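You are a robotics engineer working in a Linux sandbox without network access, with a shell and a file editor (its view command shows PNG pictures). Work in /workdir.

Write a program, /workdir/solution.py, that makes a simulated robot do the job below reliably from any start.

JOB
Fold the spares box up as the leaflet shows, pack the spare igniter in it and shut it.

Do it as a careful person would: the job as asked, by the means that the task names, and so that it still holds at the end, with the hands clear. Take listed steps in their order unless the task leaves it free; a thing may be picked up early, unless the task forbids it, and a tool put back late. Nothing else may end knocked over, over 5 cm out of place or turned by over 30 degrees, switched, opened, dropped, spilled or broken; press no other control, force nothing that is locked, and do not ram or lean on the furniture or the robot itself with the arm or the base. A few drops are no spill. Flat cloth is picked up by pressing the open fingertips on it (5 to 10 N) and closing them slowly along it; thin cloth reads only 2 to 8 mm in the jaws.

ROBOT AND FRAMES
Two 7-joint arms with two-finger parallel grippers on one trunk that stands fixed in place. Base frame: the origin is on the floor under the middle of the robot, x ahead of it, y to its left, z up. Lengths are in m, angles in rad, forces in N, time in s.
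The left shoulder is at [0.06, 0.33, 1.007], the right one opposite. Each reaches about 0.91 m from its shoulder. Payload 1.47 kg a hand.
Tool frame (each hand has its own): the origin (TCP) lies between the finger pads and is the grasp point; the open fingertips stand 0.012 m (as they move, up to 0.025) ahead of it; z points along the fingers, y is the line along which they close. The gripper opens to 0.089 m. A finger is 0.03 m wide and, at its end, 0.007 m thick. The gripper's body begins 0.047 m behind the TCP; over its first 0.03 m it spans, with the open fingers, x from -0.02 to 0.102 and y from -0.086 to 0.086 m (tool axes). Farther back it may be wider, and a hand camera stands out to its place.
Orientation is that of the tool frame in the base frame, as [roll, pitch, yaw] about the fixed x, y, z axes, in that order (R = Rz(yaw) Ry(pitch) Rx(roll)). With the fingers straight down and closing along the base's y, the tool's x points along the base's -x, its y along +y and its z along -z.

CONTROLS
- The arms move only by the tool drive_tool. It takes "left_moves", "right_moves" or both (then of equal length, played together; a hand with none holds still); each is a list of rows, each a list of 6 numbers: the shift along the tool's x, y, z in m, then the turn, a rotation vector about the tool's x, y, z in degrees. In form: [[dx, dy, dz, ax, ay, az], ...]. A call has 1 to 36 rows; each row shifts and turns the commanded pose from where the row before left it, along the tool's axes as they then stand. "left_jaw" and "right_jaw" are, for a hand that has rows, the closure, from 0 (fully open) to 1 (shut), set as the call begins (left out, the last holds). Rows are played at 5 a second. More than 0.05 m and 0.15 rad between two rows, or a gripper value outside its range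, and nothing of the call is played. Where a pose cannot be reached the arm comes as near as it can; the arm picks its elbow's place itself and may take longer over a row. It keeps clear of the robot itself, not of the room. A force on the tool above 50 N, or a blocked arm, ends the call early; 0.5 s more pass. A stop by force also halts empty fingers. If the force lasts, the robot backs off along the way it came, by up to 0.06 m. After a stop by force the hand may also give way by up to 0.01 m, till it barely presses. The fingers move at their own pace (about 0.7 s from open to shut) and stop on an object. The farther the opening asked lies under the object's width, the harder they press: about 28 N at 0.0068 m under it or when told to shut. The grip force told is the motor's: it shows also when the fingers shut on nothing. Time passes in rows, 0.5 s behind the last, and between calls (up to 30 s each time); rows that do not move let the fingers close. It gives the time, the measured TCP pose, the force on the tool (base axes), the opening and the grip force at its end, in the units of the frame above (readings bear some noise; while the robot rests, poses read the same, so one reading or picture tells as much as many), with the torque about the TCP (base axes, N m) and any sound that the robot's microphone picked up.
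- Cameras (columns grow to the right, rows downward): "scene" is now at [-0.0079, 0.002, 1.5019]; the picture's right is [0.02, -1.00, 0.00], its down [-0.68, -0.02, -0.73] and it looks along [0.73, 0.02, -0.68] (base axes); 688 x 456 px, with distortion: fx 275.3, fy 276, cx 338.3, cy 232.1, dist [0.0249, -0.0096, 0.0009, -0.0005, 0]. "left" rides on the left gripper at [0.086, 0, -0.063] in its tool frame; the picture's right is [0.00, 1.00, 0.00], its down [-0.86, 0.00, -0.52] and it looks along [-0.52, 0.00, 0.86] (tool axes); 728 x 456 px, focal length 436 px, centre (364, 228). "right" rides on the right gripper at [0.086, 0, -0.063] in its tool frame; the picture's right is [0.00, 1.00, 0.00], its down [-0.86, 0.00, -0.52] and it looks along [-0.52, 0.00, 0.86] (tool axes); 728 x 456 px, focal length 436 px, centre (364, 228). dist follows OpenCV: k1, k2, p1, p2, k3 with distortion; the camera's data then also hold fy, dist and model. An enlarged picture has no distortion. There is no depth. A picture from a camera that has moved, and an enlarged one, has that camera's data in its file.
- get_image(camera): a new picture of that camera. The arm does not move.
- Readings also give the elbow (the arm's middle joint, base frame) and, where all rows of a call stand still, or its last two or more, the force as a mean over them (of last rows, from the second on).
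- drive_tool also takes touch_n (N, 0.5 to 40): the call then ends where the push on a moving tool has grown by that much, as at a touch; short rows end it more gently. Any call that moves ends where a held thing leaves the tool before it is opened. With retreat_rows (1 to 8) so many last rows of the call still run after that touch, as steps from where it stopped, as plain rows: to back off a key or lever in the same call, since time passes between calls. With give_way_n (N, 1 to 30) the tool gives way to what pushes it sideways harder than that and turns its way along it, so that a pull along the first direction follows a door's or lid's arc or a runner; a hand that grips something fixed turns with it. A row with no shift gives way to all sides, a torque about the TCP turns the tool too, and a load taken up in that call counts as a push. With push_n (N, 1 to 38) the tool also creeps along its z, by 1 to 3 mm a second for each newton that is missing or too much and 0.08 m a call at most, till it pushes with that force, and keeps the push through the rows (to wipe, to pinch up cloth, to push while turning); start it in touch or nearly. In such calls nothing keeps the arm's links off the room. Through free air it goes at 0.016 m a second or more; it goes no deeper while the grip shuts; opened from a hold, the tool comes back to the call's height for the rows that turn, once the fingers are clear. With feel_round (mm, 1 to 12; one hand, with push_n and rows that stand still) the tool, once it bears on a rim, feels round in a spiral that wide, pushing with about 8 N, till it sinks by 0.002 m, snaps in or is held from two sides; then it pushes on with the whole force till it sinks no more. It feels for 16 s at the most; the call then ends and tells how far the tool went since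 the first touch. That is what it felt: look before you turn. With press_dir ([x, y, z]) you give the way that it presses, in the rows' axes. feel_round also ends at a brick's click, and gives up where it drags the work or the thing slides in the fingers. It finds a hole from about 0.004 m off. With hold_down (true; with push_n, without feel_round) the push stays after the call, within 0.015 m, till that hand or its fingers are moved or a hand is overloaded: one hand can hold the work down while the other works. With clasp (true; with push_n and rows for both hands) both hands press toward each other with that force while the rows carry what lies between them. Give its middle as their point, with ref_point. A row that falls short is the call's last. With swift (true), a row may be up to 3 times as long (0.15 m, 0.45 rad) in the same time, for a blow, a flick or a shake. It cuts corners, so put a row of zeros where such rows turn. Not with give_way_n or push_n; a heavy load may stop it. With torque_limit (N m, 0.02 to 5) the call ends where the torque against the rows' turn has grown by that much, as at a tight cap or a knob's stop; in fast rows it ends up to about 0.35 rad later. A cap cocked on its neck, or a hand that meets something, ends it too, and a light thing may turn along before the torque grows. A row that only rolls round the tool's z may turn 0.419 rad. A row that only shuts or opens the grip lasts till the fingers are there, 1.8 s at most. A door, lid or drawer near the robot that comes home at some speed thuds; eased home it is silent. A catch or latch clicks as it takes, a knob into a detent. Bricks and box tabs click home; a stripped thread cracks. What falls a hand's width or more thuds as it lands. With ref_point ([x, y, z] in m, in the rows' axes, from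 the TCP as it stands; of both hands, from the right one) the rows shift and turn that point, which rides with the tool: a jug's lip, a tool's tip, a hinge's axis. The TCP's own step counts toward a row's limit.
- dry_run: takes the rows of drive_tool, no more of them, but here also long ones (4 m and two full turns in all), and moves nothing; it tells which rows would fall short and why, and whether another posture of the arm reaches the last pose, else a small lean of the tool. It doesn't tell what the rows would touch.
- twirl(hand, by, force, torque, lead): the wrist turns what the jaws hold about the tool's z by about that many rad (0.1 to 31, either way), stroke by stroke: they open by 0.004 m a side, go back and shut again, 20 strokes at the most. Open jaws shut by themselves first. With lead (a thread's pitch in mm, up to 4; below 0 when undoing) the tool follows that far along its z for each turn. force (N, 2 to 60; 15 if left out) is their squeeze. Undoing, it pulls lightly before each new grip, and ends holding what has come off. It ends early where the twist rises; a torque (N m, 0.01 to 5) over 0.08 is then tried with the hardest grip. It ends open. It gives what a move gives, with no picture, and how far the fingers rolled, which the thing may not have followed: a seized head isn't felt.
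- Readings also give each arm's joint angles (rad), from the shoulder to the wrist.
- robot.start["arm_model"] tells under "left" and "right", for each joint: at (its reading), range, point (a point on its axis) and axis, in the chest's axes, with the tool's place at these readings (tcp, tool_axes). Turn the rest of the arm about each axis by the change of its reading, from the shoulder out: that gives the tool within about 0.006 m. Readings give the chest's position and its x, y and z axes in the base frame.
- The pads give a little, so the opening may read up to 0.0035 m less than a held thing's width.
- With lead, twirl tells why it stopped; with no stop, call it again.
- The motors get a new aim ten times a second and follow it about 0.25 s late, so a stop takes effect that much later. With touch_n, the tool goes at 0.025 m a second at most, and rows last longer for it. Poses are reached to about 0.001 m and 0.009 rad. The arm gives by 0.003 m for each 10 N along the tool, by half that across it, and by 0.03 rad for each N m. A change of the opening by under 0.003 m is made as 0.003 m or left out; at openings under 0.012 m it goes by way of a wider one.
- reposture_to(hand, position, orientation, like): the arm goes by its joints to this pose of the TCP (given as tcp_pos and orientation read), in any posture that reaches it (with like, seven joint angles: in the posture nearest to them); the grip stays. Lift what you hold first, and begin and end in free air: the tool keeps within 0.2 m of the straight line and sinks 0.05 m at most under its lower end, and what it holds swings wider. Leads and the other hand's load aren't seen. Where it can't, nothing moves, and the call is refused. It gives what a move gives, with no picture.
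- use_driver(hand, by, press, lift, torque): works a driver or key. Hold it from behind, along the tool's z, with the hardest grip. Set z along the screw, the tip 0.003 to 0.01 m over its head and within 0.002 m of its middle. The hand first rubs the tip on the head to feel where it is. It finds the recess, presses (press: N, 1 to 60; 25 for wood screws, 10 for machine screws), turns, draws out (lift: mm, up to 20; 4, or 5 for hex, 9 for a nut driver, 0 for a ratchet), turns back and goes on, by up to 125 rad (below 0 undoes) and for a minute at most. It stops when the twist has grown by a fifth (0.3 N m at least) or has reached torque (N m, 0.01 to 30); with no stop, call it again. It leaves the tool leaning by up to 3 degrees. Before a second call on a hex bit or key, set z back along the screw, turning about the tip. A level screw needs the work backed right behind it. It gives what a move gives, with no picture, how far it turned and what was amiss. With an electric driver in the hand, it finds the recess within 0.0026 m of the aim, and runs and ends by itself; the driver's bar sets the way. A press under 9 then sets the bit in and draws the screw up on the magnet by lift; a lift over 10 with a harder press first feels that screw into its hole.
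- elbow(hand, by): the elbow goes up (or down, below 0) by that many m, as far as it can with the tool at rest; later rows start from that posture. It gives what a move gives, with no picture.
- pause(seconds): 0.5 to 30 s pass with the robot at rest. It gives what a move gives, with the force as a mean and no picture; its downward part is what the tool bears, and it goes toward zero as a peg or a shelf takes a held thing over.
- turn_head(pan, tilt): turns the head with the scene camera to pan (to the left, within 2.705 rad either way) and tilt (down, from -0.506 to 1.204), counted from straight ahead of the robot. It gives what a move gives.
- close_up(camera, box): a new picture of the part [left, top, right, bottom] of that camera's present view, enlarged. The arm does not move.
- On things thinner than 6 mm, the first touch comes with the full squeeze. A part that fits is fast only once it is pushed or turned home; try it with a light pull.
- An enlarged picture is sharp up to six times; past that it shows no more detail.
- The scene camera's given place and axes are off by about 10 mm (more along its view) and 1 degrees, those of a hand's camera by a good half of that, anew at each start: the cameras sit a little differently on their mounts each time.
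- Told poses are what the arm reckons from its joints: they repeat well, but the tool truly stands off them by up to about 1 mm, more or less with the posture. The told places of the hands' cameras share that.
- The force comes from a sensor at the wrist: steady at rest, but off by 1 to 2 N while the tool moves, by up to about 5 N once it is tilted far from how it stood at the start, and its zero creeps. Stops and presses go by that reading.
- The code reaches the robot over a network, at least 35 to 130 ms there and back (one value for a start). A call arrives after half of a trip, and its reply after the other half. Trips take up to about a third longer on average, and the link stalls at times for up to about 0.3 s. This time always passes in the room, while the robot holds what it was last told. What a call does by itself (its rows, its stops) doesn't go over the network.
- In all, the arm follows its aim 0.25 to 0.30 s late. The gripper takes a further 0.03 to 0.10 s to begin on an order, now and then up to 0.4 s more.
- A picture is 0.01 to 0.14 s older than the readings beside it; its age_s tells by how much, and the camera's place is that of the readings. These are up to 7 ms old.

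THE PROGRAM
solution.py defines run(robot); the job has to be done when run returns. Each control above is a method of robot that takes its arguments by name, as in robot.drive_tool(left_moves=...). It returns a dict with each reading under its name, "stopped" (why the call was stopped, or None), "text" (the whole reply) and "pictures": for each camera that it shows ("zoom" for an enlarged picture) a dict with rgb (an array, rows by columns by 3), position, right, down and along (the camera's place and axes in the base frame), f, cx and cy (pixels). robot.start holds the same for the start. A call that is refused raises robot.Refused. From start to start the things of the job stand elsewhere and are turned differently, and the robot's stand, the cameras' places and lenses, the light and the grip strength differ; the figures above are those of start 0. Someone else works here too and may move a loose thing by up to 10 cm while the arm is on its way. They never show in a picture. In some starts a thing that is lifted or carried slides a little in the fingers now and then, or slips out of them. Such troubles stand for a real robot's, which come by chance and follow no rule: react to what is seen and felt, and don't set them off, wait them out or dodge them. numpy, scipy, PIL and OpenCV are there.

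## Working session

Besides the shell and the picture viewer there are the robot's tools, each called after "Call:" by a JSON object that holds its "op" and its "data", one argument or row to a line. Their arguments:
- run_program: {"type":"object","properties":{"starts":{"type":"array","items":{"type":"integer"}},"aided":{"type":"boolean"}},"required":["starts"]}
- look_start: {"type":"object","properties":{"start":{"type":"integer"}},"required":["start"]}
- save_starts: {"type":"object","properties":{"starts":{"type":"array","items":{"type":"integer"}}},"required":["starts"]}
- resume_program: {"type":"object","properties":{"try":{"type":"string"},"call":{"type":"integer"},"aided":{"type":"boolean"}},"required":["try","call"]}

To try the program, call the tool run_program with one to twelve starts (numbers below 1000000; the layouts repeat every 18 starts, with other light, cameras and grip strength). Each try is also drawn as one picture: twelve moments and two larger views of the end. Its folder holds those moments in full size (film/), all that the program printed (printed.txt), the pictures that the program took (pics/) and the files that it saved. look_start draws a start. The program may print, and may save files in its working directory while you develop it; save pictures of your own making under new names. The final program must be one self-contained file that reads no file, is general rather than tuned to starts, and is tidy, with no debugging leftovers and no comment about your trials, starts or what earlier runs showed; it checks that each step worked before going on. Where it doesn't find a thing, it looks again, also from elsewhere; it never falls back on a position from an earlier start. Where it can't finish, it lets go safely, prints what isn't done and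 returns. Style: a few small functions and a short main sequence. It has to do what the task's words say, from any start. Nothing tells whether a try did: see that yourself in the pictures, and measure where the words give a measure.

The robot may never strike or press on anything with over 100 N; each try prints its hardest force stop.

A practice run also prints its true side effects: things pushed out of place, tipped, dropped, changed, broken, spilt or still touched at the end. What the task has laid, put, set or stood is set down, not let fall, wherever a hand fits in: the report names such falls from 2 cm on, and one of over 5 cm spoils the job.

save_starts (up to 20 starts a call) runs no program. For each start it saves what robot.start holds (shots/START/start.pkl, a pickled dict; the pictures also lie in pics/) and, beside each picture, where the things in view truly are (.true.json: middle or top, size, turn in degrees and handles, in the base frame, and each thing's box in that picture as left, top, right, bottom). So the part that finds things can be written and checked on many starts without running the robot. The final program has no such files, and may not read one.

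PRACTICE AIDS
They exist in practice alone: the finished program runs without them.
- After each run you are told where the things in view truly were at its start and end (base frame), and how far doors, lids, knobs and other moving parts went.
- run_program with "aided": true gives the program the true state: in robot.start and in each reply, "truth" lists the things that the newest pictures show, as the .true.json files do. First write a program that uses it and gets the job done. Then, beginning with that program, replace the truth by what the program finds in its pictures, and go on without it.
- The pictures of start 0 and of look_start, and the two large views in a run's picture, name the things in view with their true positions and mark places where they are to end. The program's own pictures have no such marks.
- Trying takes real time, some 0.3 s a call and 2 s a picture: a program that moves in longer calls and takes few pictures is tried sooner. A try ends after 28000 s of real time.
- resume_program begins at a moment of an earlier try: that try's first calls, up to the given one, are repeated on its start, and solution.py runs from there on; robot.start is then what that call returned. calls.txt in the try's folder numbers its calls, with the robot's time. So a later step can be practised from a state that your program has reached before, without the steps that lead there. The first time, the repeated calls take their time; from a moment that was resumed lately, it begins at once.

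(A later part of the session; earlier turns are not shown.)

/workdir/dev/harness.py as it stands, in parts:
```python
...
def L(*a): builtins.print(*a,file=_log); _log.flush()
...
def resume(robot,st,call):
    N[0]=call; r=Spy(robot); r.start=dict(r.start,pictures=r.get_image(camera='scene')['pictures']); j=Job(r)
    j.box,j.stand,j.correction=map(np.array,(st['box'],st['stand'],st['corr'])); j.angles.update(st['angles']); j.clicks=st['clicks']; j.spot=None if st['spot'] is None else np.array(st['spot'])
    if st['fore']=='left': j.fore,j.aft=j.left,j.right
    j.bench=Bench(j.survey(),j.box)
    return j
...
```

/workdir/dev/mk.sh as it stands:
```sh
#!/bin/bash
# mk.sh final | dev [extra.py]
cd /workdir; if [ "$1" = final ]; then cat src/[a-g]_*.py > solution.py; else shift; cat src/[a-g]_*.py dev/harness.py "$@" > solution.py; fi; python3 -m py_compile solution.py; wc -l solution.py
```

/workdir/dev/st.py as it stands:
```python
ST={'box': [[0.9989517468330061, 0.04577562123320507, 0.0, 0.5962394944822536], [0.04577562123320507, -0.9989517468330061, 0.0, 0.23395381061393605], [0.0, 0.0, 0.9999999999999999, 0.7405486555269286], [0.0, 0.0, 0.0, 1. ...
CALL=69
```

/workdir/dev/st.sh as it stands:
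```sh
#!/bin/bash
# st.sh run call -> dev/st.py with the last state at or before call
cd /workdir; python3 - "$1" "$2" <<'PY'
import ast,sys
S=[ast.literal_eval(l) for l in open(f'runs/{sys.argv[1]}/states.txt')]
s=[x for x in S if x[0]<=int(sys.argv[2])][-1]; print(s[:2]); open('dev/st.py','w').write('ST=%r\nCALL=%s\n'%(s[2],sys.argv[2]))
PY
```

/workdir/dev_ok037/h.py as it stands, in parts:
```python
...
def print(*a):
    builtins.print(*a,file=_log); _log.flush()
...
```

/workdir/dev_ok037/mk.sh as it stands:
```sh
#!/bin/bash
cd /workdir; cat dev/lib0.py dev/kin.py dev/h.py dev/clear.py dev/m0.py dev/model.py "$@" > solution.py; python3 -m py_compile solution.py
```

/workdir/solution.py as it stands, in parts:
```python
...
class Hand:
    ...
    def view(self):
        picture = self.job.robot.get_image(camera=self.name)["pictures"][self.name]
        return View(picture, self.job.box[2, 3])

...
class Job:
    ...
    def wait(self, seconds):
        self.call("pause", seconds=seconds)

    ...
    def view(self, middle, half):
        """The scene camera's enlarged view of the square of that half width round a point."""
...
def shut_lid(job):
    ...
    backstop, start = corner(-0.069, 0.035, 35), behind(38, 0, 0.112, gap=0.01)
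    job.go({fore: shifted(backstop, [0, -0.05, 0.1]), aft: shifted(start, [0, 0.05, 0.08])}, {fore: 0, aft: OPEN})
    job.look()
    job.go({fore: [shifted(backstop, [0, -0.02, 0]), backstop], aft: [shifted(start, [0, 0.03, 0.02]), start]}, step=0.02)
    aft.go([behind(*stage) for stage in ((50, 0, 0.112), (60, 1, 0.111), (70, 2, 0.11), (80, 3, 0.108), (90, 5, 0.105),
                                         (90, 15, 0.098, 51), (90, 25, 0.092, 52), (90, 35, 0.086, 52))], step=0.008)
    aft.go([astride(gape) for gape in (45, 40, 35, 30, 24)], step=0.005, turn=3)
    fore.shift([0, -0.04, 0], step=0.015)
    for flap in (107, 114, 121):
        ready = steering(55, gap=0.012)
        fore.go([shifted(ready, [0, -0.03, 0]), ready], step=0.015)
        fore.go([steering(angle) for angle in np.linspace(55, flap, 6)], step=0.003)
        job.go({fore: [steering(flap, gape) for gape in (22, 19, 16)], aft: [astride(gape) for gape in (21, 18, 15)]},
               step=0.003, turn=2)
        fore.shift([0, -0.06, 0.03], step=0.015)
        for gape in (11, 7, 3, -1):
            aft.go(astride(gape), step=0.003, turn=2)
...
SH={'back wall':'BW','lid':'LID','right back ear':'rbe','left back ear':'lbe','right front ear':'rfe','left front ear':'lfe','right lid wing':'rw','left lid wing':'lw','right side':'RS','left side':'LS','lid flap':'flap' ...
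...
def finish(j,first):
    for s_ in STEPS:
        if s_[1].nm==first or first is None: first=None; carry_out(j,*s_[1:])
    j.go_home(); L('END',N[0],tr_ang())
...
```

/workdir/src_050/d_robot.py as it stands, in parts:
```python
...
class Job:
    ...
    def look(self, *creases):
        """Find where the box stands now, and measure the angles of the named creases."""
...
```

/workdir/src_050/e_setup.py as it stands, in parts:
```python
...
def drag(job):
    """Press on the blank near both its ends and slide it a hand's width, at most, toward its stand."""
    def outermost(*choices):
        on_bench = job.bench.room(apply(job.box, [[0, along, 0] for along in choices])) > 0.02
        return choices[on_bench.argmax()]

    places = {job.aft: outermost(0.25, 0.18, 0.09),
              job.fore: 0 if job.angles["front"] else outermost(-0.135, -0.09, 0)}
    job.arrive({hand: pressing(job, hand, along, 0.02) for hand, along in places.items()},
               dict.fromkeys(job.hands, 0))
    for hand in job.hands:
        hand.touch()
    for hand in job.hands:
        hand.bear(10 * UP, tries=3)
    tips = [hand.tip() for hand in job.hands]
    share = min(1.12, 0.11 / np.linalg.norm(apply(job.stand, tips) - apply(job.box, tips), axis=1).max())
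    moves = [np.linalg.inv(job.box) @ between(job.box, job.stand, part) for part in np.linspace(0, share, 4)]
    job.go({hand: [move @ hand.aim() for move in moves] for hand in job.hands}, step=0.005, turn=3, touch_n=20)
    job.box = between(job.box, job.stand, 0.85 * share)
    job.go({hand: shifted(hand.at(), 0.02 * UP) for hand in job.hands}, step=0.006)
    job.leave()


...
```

Call:
{"op": "resume_program", "data": {
  "try": "050_start28",
  "call": 69,
  "aided": true
}}

```text
start 28: the program ran to its end; ended at 208 s after 61 calls; force stops 0; side effects: none; picture: runs/052_start28/film.png
truly, at the start (base frame, m): spares box middle [0.597, 0.236, 0.741], turned -177.0 degrees; spare igniter middle [0.487, -0.064, 0.756], turned 72.0 degrees; spares box inside top [0.597, 0.234, 0.743], turned -177.0 degrees; spares box right lid wing middle [0.505, 0.052, 0.741], turned to 0.0 degrees (shut 90.0, open 0.0); spares box lid flap middle [0.609, -0.021, 0.741], turned to 0.0 degrees (shut 90.0, open 0.0); spares box lid middle [0.605, 0.059, 0.741], turned to -0.0 degrees (shut 90.0, open 0.0); spares box right back ear middle [0.491, 0.14, 0.741], turned to 0.0 degrees (shut 90.0, open 0.0); spares box right side middle [0.486, 0.23, 0.741], turned to 0.0 degrees (shut 90.0, open 0.0); spares box right front ear middle [0.482, 0.323, 0.741], turned to -0.0 degrees (shut 90.0, open 0.0); spares box back wall middle [0.601, 0.145, 0.741], turned to -0.0 degrees (shut 90.0, open 0.0); spares box left lid wing middle [0.705, 0.061, 0.741], turned to 0.0 degrees (shut 90.0, open 0.0); spares box front wall middle [0.593, 0.326, 0.741], turned to -0.0 degrees (shut 90.0, open 0.0); spares box wall top middle [0.591, 0.354, 0.741],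 turned to -0.0 degrees (shut 90.0, open 0.0); spares box inner wall middle [0.59, 0.381, 0.741], turned to 0.0 degrees (shut 90.0, open 0.0); spares box left back ear middle [0.711, 0.151, 0.741], turned to 0.0 degrees (shut 90.0, open 0.0); spares box left side middle [0.707, 0.241, 0.741], turned to 0.0 degrees (shut 90.0, open 0.0)
truly, at the end (base frame, m): spares box middle [0.436, -0.014, 0.742], turned 179.0 degrees; spare igniter middle [0.428, 0.451, 0.756], turned -180.0 degrees; spares box inside top [0.436, -0.016, 0.743], turned 179.0 degrees; spares box lid flap middle [0.432, -0.271, 0.742], turned to -0.0 degrees (shut 90.0, open 0.0); spares box wall top middle [0.438, 0.104, 0.742], turned to -0.0 degrees (shut 90.0, open 0.0); spares box inner wall middle [0.439, 0.131, 0.742], turned to 0.1 degrees (shut 90.0, open 0.0); spares box front wall middle [0.438, 0.077, 0.742], turned to -0.0 degrees (shut 90.0, open 0.0); spares box lid middle [0.433, -0.19, 0.742], turned to 0.0 degrees (shut 90.0, open 0.0); spares box right front ear middle [0.327, 0.08, 0.742], turned to 0.0 degrees (shut 90.0, open 0.0); spares box right lid wing middle [0.334, -0.192, 0.742], turned to 0.1 degrees (shut 90.0, open 0.0); spares box left lid wing middle [0.533, -0.195, 0.742], turned to 0.1 degrees (shut 90.0, open 0.0); spares box left front ear middle [0.548, 0.077, 0.742], turned to 0.0 degrees (shut 90.0, open 0.0); spares box back wall middle [0.435, -0.105, 0.741], turned to 0.0 degrees (shut 90.0, open 0.0); spares box right side middle [0.326, -0.012, 0.742], turned to 0.0 degrees (shut 90.0, open 0.0); spares box left side middle [0.547, -0.016, 0.742], turned to 0.0 degrees (shut 90.0, open 0.0); spares box right back ear middle [0.324, -0.103, 0.742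], turned to 0.0 degrees (shut 90.0, open 0.0)
truly, parts that move: spares box right lid wing turns from 90 (shut) to 0 (open) degrees: 0 at the start, 0 to 0.1 on the way, 0.1 at the end; spares box lid flap turns from 90 (shut) to 0 (open) degrees: 0 at the start, -0.1 to 0.1 on the way, -0 at the end; spares box lid turns from 90 (shut) to 0 (open) degrees: -0 at the start, -0 to -0 on the way, 0 at the end; spares box right back ear turns from 90 (shut) to 0 (open) degrees: 0 at the start, 0 to 0 on the way, 0 at the end; spares box right side turns from 90 (shut) to 0 (open) degrees: 0 at the start, 0 to 0 on the way, 0 at the end; spares box right front ear turns from 90 (shut) to 0 (open) degrees: -0 at the start, -0 to -0 on the way, 0 at the end; spares box back wall turns from 90 (shut) to 0 (open) degrees: -0 at the start, -0 to -0 on the way, 0 at the end; spares box left lid wing turns from 90 (shut) to 0 (open) degrees: 0 at the start, 0 to 0.1 on the way, 0.1 at the end
```

```bash
cd /workdir && cut -c1-150 runs/052_start28/log.txt | grep -v -E 'bear|touch|fit q' | sed 's/|.*//' | head -80
```

```text
   look 72 err [-0.5 -1.7 -0.3] 0.4 off [ 109.9 -148.8] -0.6
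    . 73 g:1387 F [ 0.5  0.4 -0.2] A [-0.2  0.4 -0.8] o 0.0 0.0  
   look 74 err [-0.4 -2.1 -0.3] 0.4 off [ 109.9 -148.4] -0.5
    . 75 g:1387 F [0.1 0.1 0.1] A [ 0.   0.  -0.4] o 0.0 0.0  
    . 76 g:1387 F [0.3 0.6 0.4] A [ 0.   0.  -0.4] o 0.0 0.0  
    . 77 g:1387 F [0.1 0.7 0.3] A [-0.1  0.5  0.3] o 0.0 0.0  
    . 78 g:1387 F [-3.4  0.1  8.7] A [-0.1  0.3 -0.2] o 0.0 0.0  
    . 79 g:1387 F [-2.   0.2  8.1] A [-0.   0.2 -0.1] o 0.0 0.0  
    . 80 g:1387 F [-1.1  0.1  9. ] A [-0.   0.3 -0.1] o 0.0 0.0  
    . 81 g:1387 F [-0.7  0.1  8.6] A [-3.2  2.1  7.2] o 0.0 0.0  
    . 82 g:1387 F [-0.6  0.3  8.5] A [-2.6  1.3  8.3] o 0.0 0.0  
    . 83 g:1387 F [-0.9  0.1  8.6] A [-1.7  1.3  9.4] o 0.0 0.0  
    . 84 g:1384 F [-0.7 -0.   8.6] A [-1.9  1.5  9.4] o 0.0 0.0  
row [   0.7 -134.7    1.8] [  0.5 250.4   1.6] [0.05, 0.04, -0.03]
    . 85 g:1384 F [ 1.5 -2.1  7.2] A [ 1.  -1.8  7.3] o 0.0 0.0  
row [  -0.9 -133.     1.6] [ -0.8 252.5   1.8] [0.06, -0.05, 0.02]
    . 86 g:1384 F [ 2.1 -2.1  8.2] A [ 1.8 -2.7  6.6] o 0.0 0.0  
row [  -3.3 -129.3    1.6] [ -3.6 256.1   2. ] [0.03, 0.05, 0.02]
    . 87 g:1384 F [ 2.5 -2.3  8.6] A [ 1.7 -2.3  7.2] o 0.0 0.0  
row [  -5.9 -125.6    1.8] [ -6.4 260.    1.8] [0.08, 0.02, 0.01]
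    . 88 g:1384 F [ 1.  -3.   8.9] A [ 1.9 -1.9  6.4] o 0.0 0.0  
row [  -9.3 -122.3    1.8] [ -8.7 262.9   1.8] [0.07, 0.03, 0.02]
    . 89 g:1384 F [ 1.7 -2.2  8.6] A [ 2.  -2.3  6.5] o 0.0 0.0  
row [ -11.7 -118.4    1.7] [-11.8 266.5   1.7] [0.11, 0.02, -0.02]
    . 90 g:1384 F [ 1.3 -2.5  8.9] A [ 1.7 -2.7  6.7] o 0.0 0.0  
row [ -15.  -114.6    1.8] [-14.7 270.5   1.9] [0.07, 0.04, 0.0]
    . 91 g:1384 F [ 1.  -3.1  9.2] A [ 1.2 -2.6  6.1] o 0.0 0.0  
row [ -17.3 -111.5    1.6] [-17.8 275.    1.8] [0.06, -0.05, 0.0]
    . 92 g:1384 F [ 2.8 -3.1  8.7] A [ 1.3 -1.2  6.2] o 0.0 0.0  
row [ -19.7 -107.8    1.7] [-20.9 278.4   1.8] [0.06, -0.05, 0.02]
    . 93 g:1384 F [ 1.5 -2.9  9.3] A [ 1.4 -1.5  5.9] o 0.0 0.0  
row [ -22.9 -104.     1.8] [-23.9 282.2   1.9] [0.12, -0.02, 0.01]
    . 94 g:1384 F [ 2.1 -3.2  9.2] A [ 1.4 -1.8  6.5] o 0.0 0.0  
row [ -25.6 -100.5    1.9] [-26.8 285.9   1.6] [0.07, -0.06, 0.02]
    . 95 g:1384 F [ 1.4 -3.4 10. ] A [ 0.8 -2.5  6.4] o 0.0 0.0  
row [-28.5 -97.    1.8] [-29.3 289.4   1.8] [0.03, -0.05, 0.05]
    . 96 g:1384 F [ 1.5 -3.9 10.2] A [ 1.6 -2.   6. ] o 0.0 0.0  
row [-30.8 -93.4   1.9] [-32.1 293.2   1.9] [0.11, 0.02, 0.01]
    . 97 g:1384 F [ 0.8 -4.5  9.7] A [ 1.3 -2.   6.7] o 0.0 0.0  
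row [-33.9 -89.5   1.6] [-35.3 296.6   1.9] [0.06, -0.01, -0.02]
    . 98 g:1387 F [0.5 0.1 0.2] A [-0.1  0.1 -0.6] o 0.0 0.0  
    . 99 g:1387 F [ 0.2  0.7 -0.1] A [-0.7  0.2 -0.6] o 0.0 0.0  
   look 100 err [-1.4 -2.2 -0.3] -0.3 off [  84.1 -107.2] 0.2
    . 101 g:1387 F [ 0.1  0.4 -0.1] A [-0.2  0.1 -0.6] o 0.0 0.0  
   look 102 err [-1.  -2.2 -0.3] -0.3 off [  84.4 -107.2] 0.2
    . 103 g:1387 F [0.  0.5 0.3] A [ 0.   0.3 -0.5] o 0.0 0.0  
    . 104 g:1387 F [0.2 0.3 0.5] A [-0.4  0.3 -0.2] o 0.0 0.0  
    . 105 g:1387 F [0.1 0.4 0.2] A [-0.5  0.4  0.1] o 0.0 0.0  
    . 106 g:1387 F [-3.5 -0.7  9. ] A [-0.5  0.5 -0.2] o 0.0 0.0  
    . 107 g:1387 F [-2.2 -0.5  8.3] A [-0.4  0.4 -0.4] o 0.0 0.0  
    . 108 g:1387 F [-1.2 -1.   9.4] A [-0.5  0.3 -0.4] o 0.0 0.0  
    . 109 g:1387 F [-1.  -0.5  9. ] A [-3.9  1.8  7.8] o 0.0 0.0  
    . 110 g:1387 F [-0.8 -0.6  9.1] A [-1.3  1.8  8.1] o 0.0 0.0  
    . 111 g:1387 F [-0.9 -0.6  9. ] A [-2.   0.8 10. ] o 0.0 0.0  
    . 112 g:1386 F [ 2.1 -4.2 10. ] A [ 1.5 -2.4  8.7] o 0.0 0.0  
t: 182.1
left_tcp_pos: [0.446, 0.1419, 0.7674]
left_orientation: [3.135, 0.0, 1.579]
left_contact_force: [2.1, 4.2, 10.0]
left_torque: [0.12, -0.04, 0.03]
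left_opening: 0.0
left_grasp_force: 21.4
left_joint angles: [0.003, 0.271, 0.431, 2.4, -0.243, 0.501, 2.213]
left_elbow: [0.1841, 0.3079, 1.277]

    . 113 g:1387 F [ 0.2 -0.   0. ] A [-0.5  0.2 -0.6] o 0.0 0.0  
    . 114 g:1387 F [0.2 0.3 0.2] A [-0.2  0.1 -0.9] o 0.0 0.0  
   look 115 err [-1.  -1.1 -0.3] -0.4 off [ 35.6 -32.2] 1.3
    . 116 g:1387 F [ 0.4  0.5 -0.3] A [-0.1  0.3 -0.6] o 0.0 0.0  
   look 117 err [-0.9 -1.  -0.3] -0.4 off [ 35.7 -32.4] 1.3
    . 118 g:1387 F [ 0.2 -0.   0. ] A [-0.1  0.2 -0.3] o 0.0 0.0  
    . 119 g:1387 F [-0.2  0.   0.4] A [-0.1  0.2 -0.5] o 0.0 0.0  
    . 120 g:1387 F [0.  0.1 0. ] A [ 0.1  0.3 -0.3] o 0.0 0.0  
    . 121 g:1387 F [-3.6 -1.5  9.5] A [-0.1  0.3 -0.6] o 0.0 0.0  
    . 122 g:1387 F [0.  0.3 7.2] A [-0.1  0.3 -0.4] o 0.0 0.0  
    . 123 g:1387 F [-3.  -0.4 10.9] A [ 0.   0.3 -0.6] o 0.0 0.0  
    . 124 g:1387 F [-2.3 -0.3 10.4] A [-3.9  1.4  8.9] o 0.0 0.0  
    . 125 g:1387 F [-2.5 -0.2 10.3] A [-2.3  1.3  8.1] o 0.0 0.0  
    . 126 g:1387 F [-2.6 -0.4 10.5] A [-1.5 -0.4  9.1] o 0.0 0.0  
    . 127 g:1386 F [ 3.1 -4.   9.8] A [ 1.3 -2.5  9.7] o 0.0 0.0  
```

```bash
cd /workdir && cat > dev/x.py <<'EOF'
def run(robot):
    j=resume(robot,ST,CALL); j.look()
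    go=j.go; T=[35]; s=j.stand; b=j.box
    def g(ways,openings=None,**k):
        if k.get('touch_n')==20: k['touch_n']=T[0]; r=go(ways,openings,**k); L('DRAG',T[0],r); return r
        return go(ways,openings,**k)
    j.go=g
    try:
        for T[0] in (35,28,35):
            for st in (s,s,b,b):
                j.stand=st; drag(j); j.look()
    except Exception: L(_tb.format_exc())
EOF
dev/mk.sh dev dev/st.py dev/x.py
```

```text
1386 solution.py
```

Call:
{"op": "resume_program", "data": {
  "try": "050_start28",
  "call": 69
}}

```text
start 28: the program ran to its end; ended at 426 s after 180 calls; force stops 0; side effects: none; picture: runs/053_start28/film.png
truly, at the start (base frame, m): spares box middle [0.597, 0.236, 0.741], turned -177.0 degrees; spare igniter middle [0.487, -0.064, 0.756], turned 72.0 degrees; spares box inside top [0.597, 0.234, 0.743], turned -177.0 degrees; spares box right lid wing middle [0.505, 0.052, 0.741], turned to 0.0 degrees (shut 90.0, open 0.0); spares box lid flap middle [0.609, -0.021, 0.741], turned to 0.0 degrees (shut 90.0, open 0.0); spares box lid middle [0.605, 0.059, 0.741], turned to -0.0 degrees (shut 90.0, open 0.0); spares box right back ear middle [0.491, 0.14, 0.741], turned to 0.0 degrees (shut 90.0, open 0.0); spares box right side middle [0.486, 0.23, 0.741], turned to 0.0 degrees (shut 90.0, open 0.0); spares box right front ear middle [0.482, 0.323, 0.741], turned to -0.0 degrees (shut 90.0, open 0.0); spares box back wall middle [0.601, 0.145, 0.741], turned to -0.0 degrees (shut 90.0, open 0.0); spares box left lid wing middle [0.705, 0.061, 0.741], turned to 0.0 degrees (shut 90.0, open 0.0); spares box front wall middle [0.593, 0.326, 0.741], turned to -0.0 degrees (shut 90.0, open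 0.0); spares box wall top middle [0.591, 0.354, 0.741], turned to -0.0 degrees (shut 90.0, open 0.0); spares box inner wall middle [0.59, 0.381, 0.741], turned to 0.0 degrees (shut 90.0, open 0.0); spares box left back ear middle [0.711, 0.151, 0.741], turned to 0.0 degrees (shut 90.0, open 0.0); spares box left side middle [0.707, 0.241, 0.741], turned to 0.0 degrees (shut 90.0, open 0.0)
truly, at the end (base frame, m): spares box middle [0.54, 0.131, 0.742], turned -180.0 degrees; spare igniter middle [0.428, 0.451, 0.756], turned -180.0 degrees; spares box inside top [0.54, 0.129, 0.743], turned -180.0 degrees; spares box inner wall middle [0.54, 0.276, 0.741], turned to 0.1 degrees (shut 90.0, open 0.0); spares box lid flap middle [0.541, -0.126, 0.742], turned to 0.1 degrees (shut 90.0, open 0.0); spares box wall top middle [0.54, 0.249, 0.742], turned to -0.1 degrees (shut 90.0, open 0.0); spares box front wall middle [0.54, 0.222, 0.742], turned to -0.0 degrees (shut 90.0, open 0.0); spares box lid middle [0.541, -0.045, 0.741], turned to 0.0 degrees (shut 90.0, open 0.0); spares box left lid wing middle [0.64, -0.048, 0.742], turned to 0.3 degrees (shut 90.0, open 0.0); spares box left front ear middle [0.651, 0.224, 0.742], turned to 0.0 degrees (shut 90.0, open 0.0); spares box right lid wing middle [0.441, -0.048, 0.742], turned to 0.3 degrees (shut 90.0, open 0.0); spares box right front ear middle [0.43, 0.223, 0.742], turned to 0.0 degrees (shut 90.0, open 0.0); spares box back wall middle [0.54, 0.04, 0.742], turned to -0.0 degrees (shut 90.0, open 0.0); spares box left side middle [0.651, 0.131, 0.742], turned to 0.2 degrees (shut 90.0, open 0.0); spares box right side middle [0.43, 0.131, 0.742], turned to 0.1 degrees (shut 90.0, open 0.0); spares box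 left back ear middle [0.651, 0.041, 0.742], turned to 0.1 degrees (shut 90.0, open 0.0)
truly, parts that move: spares box right lid wing turns from 90 (shut) to 0 (open) degrees: 0 at the start, 0 to 0.3 on the way, 0.3 at the end; spares box lid flap turns from 90 (shut) to 0 (open) degrees: 0 at the start, -0.1 to 0.1 on the way, 0.1 at the end; spares box lid turns from 90 (shut) to 0 (open) degrees: -0 at the start, -0 to -0 on the way, 0 at the end; spares box right back ear turns from 90 (shut) to 0 (open) degrees: 0 at the start, 0 to 0.1 on the way, 0.1 at the end; spares box right side turns from 90 (shut) to 0 (open) degrees: 0 at the start, 0 to 0.1 on the way, 0.1 at the end; spares box right front ear turns from 90 (shut) to 0 (open) degrees: -0 at the start, -0 to -0 on the way, 0 at the end; spares box back wall turns from 90 (shut) to 0 (open) degrees: -0 at the start, -0 to -0 on the way, -0 at the end; spares box left lid wing turns from 90 (shut) to 0 (open) degrees: 0 at the start, 0 to 0.3 on the way, 0.3 at the end
```

```bash
cd /workdir && grep -E 'DRAG|STOP|look|Err' runs/053_start28/log.txt | cut -c1-110 | uniq -f2 | head -60
```

```text
   look 72  off [ 109.9 -148.8] -0.6
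   look 74  off [ 110.1 -148.4] -0.6
DRAG 35 False
   look 86  off [ 67.3 -75.3] 0.8
   look 88  off [ 67.4 -75.5] 0.8
DRAG 35 False
   look 101  off [17.6 -5.4] 1.3
   look 103  off [-93.7 142.4] 1.9
DRAG 35 False
   look 116  off [-40.8  68.4] 1.1
   look 118  off [-40.9  68.4] 1.1
DRAG 35 False
   look 131  off [0.6 4.3] 0.5
   look 133  off [ 110.7 -144.6] -0.1
DRAG 28 False
   look 146  off [ 62.7 -70.2] 1.0
   look 148  off [ 63.  -70.4] 1.0
DRAG 28 False
   look 161  off [10.3 -0.7] 0.7
   look 163  off [-101.2  147.2] 1.3
DRAG 28 True
   look 176  off [-72.9 112.6] 0.9
DRAG 28 False
   look 190  off [-17.7  35.1] 0.8
   look 192  off [  92.5 -113.5] 0.2
DRAG 35 False
   look 205  off [ 44.4 -41.7] 1.2
   look 207  off [ 44.4 -42. ] 1.2
DRAG 35 False
   look 220  off [ 9.3 -1.1] 1.1
   look 222  off [-101.8  146.5] 1.6
DRAG 35 False
   look 234  off [-46.4  73.9] 1.1
   look 236  off [-46.1  73.9] 1.1
DRAG 35 False
   look 249  off [0.9 4.2] 0.3
```

```bash
cd /workdir && sed -i 's/step=0.005, turn=3, touch_n=20)/step=0.005, turn=3, touch_n=35)/' src/e_setup.py && python3 - <<'EOF'
import glob,re
for f in sorted(glob.glob('runs/04[5-7]*/log.txt')+glob.glob('runs/050*/log.txt')):
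    c=[(m[1],int(m[2])) for m in re.finditer(r'== (\w+).* call (\d+)',open(f).read())]
    i=[k for k,x in enumerate(c) if x[0]=='drag_to_stand'][-1]
    print(f[5:-8].ljust(12),*['%s %d'%(b[0][:2]+b[0][5:7],b[1]-a[1]) for a,b in zip(c[i:],c[i+1:])])
EOF
sed -n '/== pack_igniter/,$p' runs/050_start28/log.txt | sed 's/|.*//' | cut -c1-140
```

```text
045_start10  geea 2 fosi 28 fosi 28 foea 13 foea 13 foea 13 foea 13 rofr 43 seta 15 cre_ 14 fowi 52 paig 19 shli 22
045_start2   geea 2 fosi 27 fosi 27 foea 13 foea 13 foea 13 foea 13 rofr 41 seta 15 cre_ 14 fowi 27 paig 19 shli 22
045_start4   geea 2 fosi 28 fosi 29 foea 13 foea 13 foea 13 foea 13 rofr 41 seta 16 cre_ 14 fowi 27 paig 19 shli 22
045_start7   geea 2 fosi 30 fosi 29 foea 13 foea 13 foea 13 foea 13 rofr 42 seta 16 cre_ 14 fowi 27 paig 19 shli 22
046_start0   geea 2 fosi 28 fosi 28 foea 13 foea 13 foea 13 foea 13 rofr 43 seta 15 cre_ 14 fowi 27 paig 19 shli 22
046_start1   geea 2 fosi 27 fosi 29 foea 13 foea 13 foea 13 foea 13 rofr 43 seta 17 cre_ 14 fowi 27 paig 19 shli 22
046_start13  geea 2 fosi 27 fosi 30 foea 13 foea 13 foea 13 foea 13 rofr 45 seta 16 cre_ 14 fowi 27 paig 19 shli 22
046_start3   geea 2 fosi 28 fosi 27 foea 13 foea 13 foea 13 foea 13 rofr 47 seta 15 cre_ 14 fowi 27 paig 23 shli 22
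046_start5   geea 2 fosi 30 fosi 28 foea 13 foea 13 foea 13 foea 13 rofr 45 seta 16 cre_ 14 fowi 27 paig 19 shli 22
046_start6   geea 2 fosi 31 fosi 30 foea 13 foea 13 foea 13 foea 13 rofr 44 seta 16 cre_ 14 fowi 27 paig 19 shli 22
047_start11  geea 2 fosi 31 fosi 28 foea 13 foea 13 foea 13 foea 13 rofr 45 seta 16 cre_ 14 fowi 27 paig 19 shli 22
047_start14  geea 2 fosi 29 fosi 29 foea 13 foea 13 foea 13 foea 13 rofr 40 seta 17 cre_ 14 fowi 27 paig 19 shli 22
047_start15  geea 2 fosi 27 fosi 28 foea 13 foea 13 foea 13 foea 13 rofr 41 seta 15 cre_ 14 fowi 27 paig 19 shli 22
047_start16  geea 2 fosi 32 fosi 25 foea 13 foea 13 foea 13 foea 13 rofr 41 seta 15 cre_ 14 fowi 27 paig 23 shli 22
047_start17  geea 2 fosi 30 fosi 30 foea 13 foea 13 foea 13 foea 13 rofr 42 seta 16 cre_ 14 fowi 27 paig 32 shli 22
047_start9   geea 2 fosi 30 fosi 29 foea 13 foea 13 foea 13 foea 13 rofr 46 seta 17 cre_ 14 fowi 27 paig 19 shli 22
050_start21  geea 2 fosi 27 fosi 27 foea 13 foea 13 foea 13 foea 13 rofr 42 seta 16 cre_ 14 fowi 27 paig 21 shli 22
050_start26  geea 2 fosi 30 fosi 30 foea 13 foea 13 foea 13 foea 13 rofr 45 seta 17 cre_ 14 fowi 27 paig 21 shli 22
050_start28  geea 2 fosi 28 fosi 28 foea 13 foea 13 foea 13 foea 13 rofr 44 seta 15 cre_ 14 fowi 27 paig 28 shli 22
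050_start29  geea 2 fosi 28 fosi 28 foea 13 foea 13 foea 13 foea 13 rofr 43 seta 16 cre_ 14 fowi 27 paig 21 shli 22
050_start30  geea 2 fosi 27 fosi 30 foea 13 foea 13 foea 13 foea 13 rofr 47 seta 14 cre_ 14 fowi 27 paig 21 shli 22
050_start35  geea 2 fosi 26 fosi 28 foea 13 foea 13 foea 13 foea 13 rofr 43 seta 16 cre_ 14 fowi 27 paig 21 shli 22
== pack_igniter() call 412 t 849 err [-1.6 -2.3  0.7] -0.0 [416.4 -21.3 740.5] q
    . 413 shut_lid:1149 F [ 1.2 -1.4  0.6] A [-1.2 -0.6 -3.4] o 0.0 88.7  
   fit q 0.97 
   look 414 err [-1.6 -2.3  0.7] -0.0 off [-11.9   6.1] -0.1
    . 415 shut_lid:1151 F [ 1.3 -1.8  0.3] A [-0.7 -1.3 -3.2] o 0.0 88.7 LID=0 
    . 416 shut_lid:1152 F [ 1.2 -1.6  0.6] A [-0.3 -0.7 -1.8] o 0.0 88.7 BW=90 LID=34 rbe=90 lbe=90 
    . 417 shut_lid:1154 F [ 1.3 -2.9  0.4] A [-1.   0.6 -1.2] o 0.0 88.7 LID=64 
    . 418 shift<shut_lid:1155 F [ 1.1 -1.4  0.5] A [-0.9 -0.1 -1.1] o 0.0 88.7  
    . 419 shut_lid:1158 F [ 0.9 -0.5 -0.2] A [-0.7 -0.5 -1.2] o 0.0 88.7  
    . 420 shut_lid:1159 F [ 0.5 -5.5  1.8] A [-0.5  3.3 -2.5] o 0.0 88.7 BW=85 LID=72 flap=100 
    . 421 shut_lid:1160 F [ 1.7 -4.7  1.1] A [-1.   4.  -1.1] o 0.0 88.7 LID=80 flap=106 
    . 422 shift<shut_lid:1162 F [ 0.8 -0.7 -0.4] A [-0.6 -0.2 -1.5] o 0.0 88.7 LID=78 flap=93 
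    . 423 shut_lid:1164 F [ 0.8 -0.7 -0.3] A [-1.1  0.8  0.4] o 0.0 88.7 LID=81 
    . 424 shut_lid:1164 F [ 0.7 -0.6 -0.2] A [-1.   0.8  0. ] o 0.0 88.7 BW=87 LID=85 
    . 425 shut_lid:1164 F [ 0.8 -0.7 -0.3] A [-0.  -0.7  0. ] o 0.0 88.7 LID=89 flap=90 
    . 426 shut_lid:1164 F [ 0.7 -0.7 -0.2] A [-0.4  0.4  0.9] o 0.0 88.7 LID=92 flap=87 
    . 427 wait<shut_lid:1169 F [ 0.7 -0.7 -0.4] A [0.  0.1 0. ] o 0.0 88.7  
    . 428 shift<shut_lid:1171 F [ 0.7 -0.7 -0.2] A [-0.5  0.2 -1. ] o 0.0 88.7  
    . 429 shift<shut_lid:1172 F [ 0.7 -0.6 -0.3] A [-0.5  0.3 -1.3] o 0.0 88.7  
    . 430 go_home:619 F [ 0.7 -0.5 -0.2] A [-0.1  0.1 -1. ] o 0.0 88.7  
    . 431 go_home:620 F [ 0.3 -0.3 -0.8] A [ 0.   0.6 -0.5] o 0.0 88.7  
   fit q 0.99 {'back': 86, 'lid': 91}
   look 432 err [-2.5 -1.   0.7] -0.4 off [-12.8   2.8] 0.3
    . 433 leave:615 F [ 0.3 -0.3 -0.9] A [-0.1  0.6 -0.5] o 0.0 88.7  
   fit q 0.98 {'back': 86, 'lid': 91, 'flap': 90}
   look 434 err [-2.5 -1.1  0.7] -0.4 off [-12.8   2.9] 0.2
== shut_lid() call 434 t 903 err [-2.5 -1.1  0.7] -0.4 [415.5 -18.1 740.5] q
    . 435 go_home:619 F [ 0.4 -0.2 -0.8] A [-0.1  0.5 -0.6] o 0.0 88.7  
    . 436 go_home:620 F [ 0.5 -0.3 -0.8] A [-0.1  0.5 -0.6] o 0.0 88.7  
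END 436 
```

```bash
cd /workdir; ls pics | head -30; find . -iname '*leaf*' | head
```

```text
all.png
leaf.png
t.png
u.png
./pics/leaf.png
```

View /workdir/pics/leaf.png

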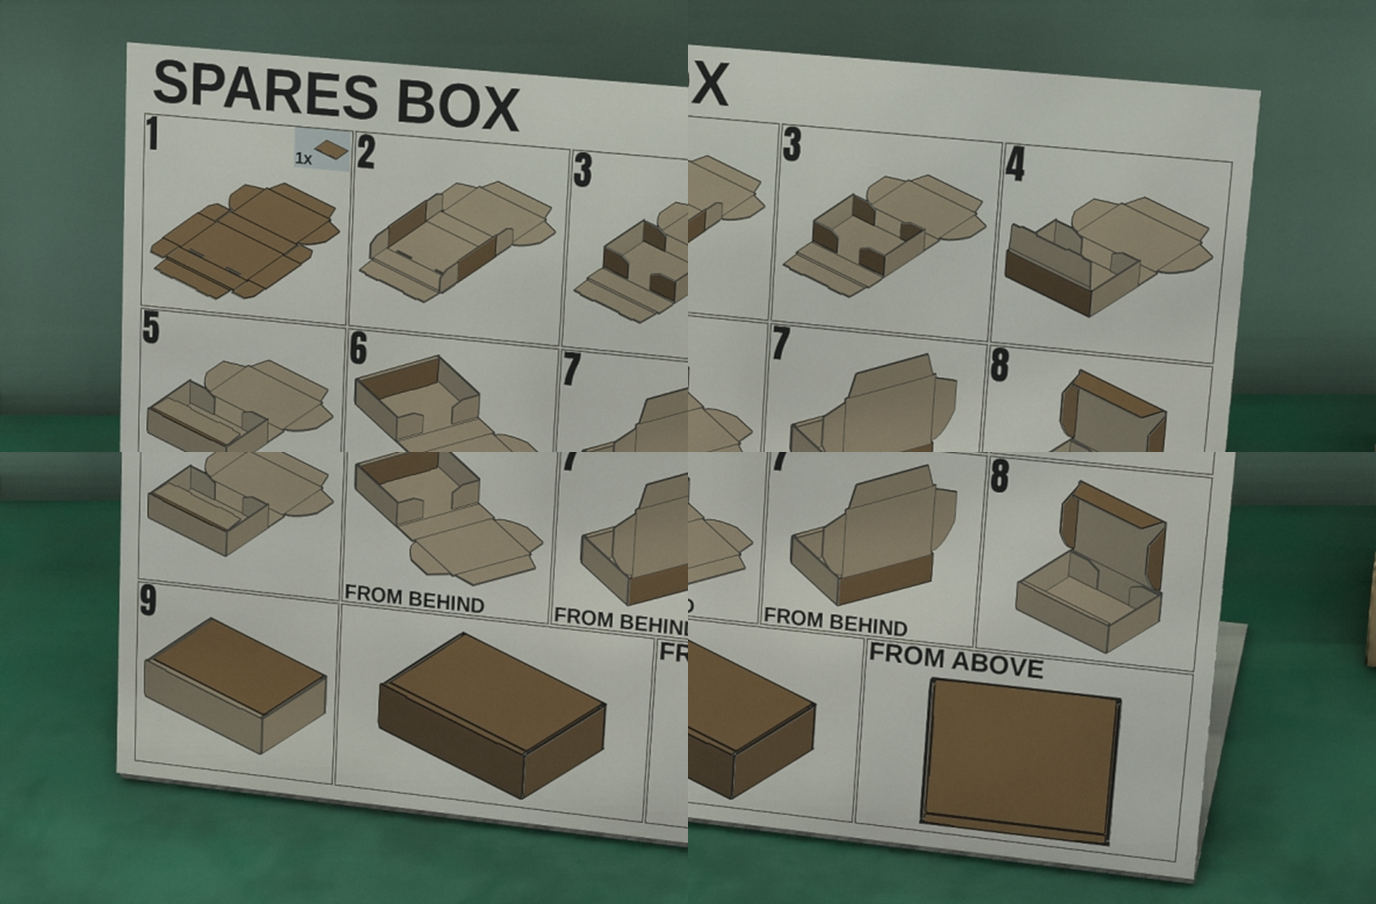

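```bash
cd /workdir && dev/st.sh 050_start26 322 && cat > dev/x.py <<'EOF'
FL=[(70,114,121)]
def run(robot):
    j=resume(robot,ST,CALL)
    try:
        finish(j,'shut_lid')
        for _ in range(4): j.wait(30); j.view(j.box[:3,3],0.2); L({k:TR[k]['now'] for k in SH if k in TR})
    except Exception: L(_tb.format_exc())
EOF
dev/mk.sh dev dev/st.py dev/x.py && sed -i 's/for flap in (107, 114, 121):/for flap in (FL.pop() if FL else (107, 114, 121)):/' solution.py
```

```text
(322, 'pack_igniter()')
1381 solution.py
```

Call:
{"op": "resume_program", "data": {
  "try": "050_start26",
  "call": 322,
  "aided": true
}}

```text
start 26: the program ran to its end; ended at 809 s after 53 calls; force stops 2, the hardest at 55 N; side effects: none; picture: runs/054_start26/film.png
truly, at the start (base frame, m): spares box middle [0.561, 0.11, 0.741], turned 14.0 degrees; spare igniter middle [0.523, -0.232, 0.756], turned -156.0 degrees; spares box inside top [0.56, 0.111, 0.743], turned 14.0 degrees; spares box left back ear middle [0.432, 0.171, 0.741], turned to 0.0 degrees (shut 90.0, open 0.0); spares box left side middle [0.453, 0.083, 0.741], turned to 0.0 degrees (shut 90.0, open 0.0); spares box back wall middle [0.539, 0.198, 0.741], turned to -0.0 degrees (shut 90.0, open 0.0); spares box left lid wing middle [0.421, 0.26, 0.741], turned to 0.0 degrees (shut 90.0, open 0.0); spares box left front ear middle [0.475, -0.006, 0.741], turned to -0.0 degrees (shut 90.0, open 0.0); spares box lid middle [0.519, 0.281, 0.741], turned to -0.0 degrees (shut 90.0, open 0.0); spares box front wall middle [0.582, 0.022, 0.741], turned to -0.0 degrees (shut 90.0, open 0.0); spares box wall top middle [0.589, -0.005, 0.741], turned to -0.0 degrees (shut 90.0, open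 0.0); spares box right back ear middle [0.646, 0.224, 0.741], turned to 0.0 degrees (shut 90.0, open 0.0); spares box lid flap middle [0.499, 0.36, 0.741], turned to 0.0 degrees (shut 90.0, open 0.0); spares box right side middle [0.668, 0.136, 0.741], turned to 0.0 degrees (shut 90.0, open 0.0); spares box inner wall middle [0.595, -0.031, 0.741], turned to 0.0 degrees (shut 90.0, open 0.0); spares box right lid wing middle [0.615, 0.308, 0.741], turned to 0.0 degrees (shut 90.0, open 0.0)
truly, at the end (base frame, m): spares box middle [0.481, 0.009, 0.741], turned -2.0 degrees; spare igniter middle [0.483, 0.008, 0.759], turned 178.0 degrees; spares box inside top [0.481, 0.01, 0.743], turned -2.0 degrees; spares box left lid wing middle [0.401, 0.076, 0.838], turned to 87.7 degrees (shut 90.0, open 0.0); spares box lid middle [0.485, 0.09, 0.839], turned to 51.6 degrees (shut 90.0, open 0.0); spares box lid flap middle [0.483, 0.059, 0.909], turned to 46.4 degrees (shut 90.0, open 0.0)
truly, parts that move: spares box left back ear turns from 90 (shut) to 0 (open) degrees: 0 at the start, -1 to 144.8 on the way, 86.3 at the end; spares box left side turns from 90 (shut) to 0 (open) degrees: 0 at the start, 0 to 90.6 on the way, 89 at the end; spares box back wall turns from 90 (shut) to 0 (open) degrees: -0 at the start, -0.1 to 90.5 on the way, 51.9 at the end; spares box left lid wing turns from 90 (shut) to 0 (open) degrees: 0 at the start, 0 to 154.7 on the way, 87.7 at the end; spares box left front ear turns from 90 (shut) to 0 (open) degrees: -0 at the start, -1 to 143.9 on the way, 89.6 at the end; spares box lid turns from 90 (shut) to 0 (open) degrees: -0 at the start, -0.3 to 85.9 on the way, 51.6 at the end; spares box front wall turns from 90 (shut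) to 0 (open) degrees: -0 at the start, -0 to 90.6 on the way, 89.4 at the end; spares box wall top turns from 90 (shut) to 0 (open) degrees: -0 at the start, -0.1 to 98.4 on the way, 84.3 at the end
```

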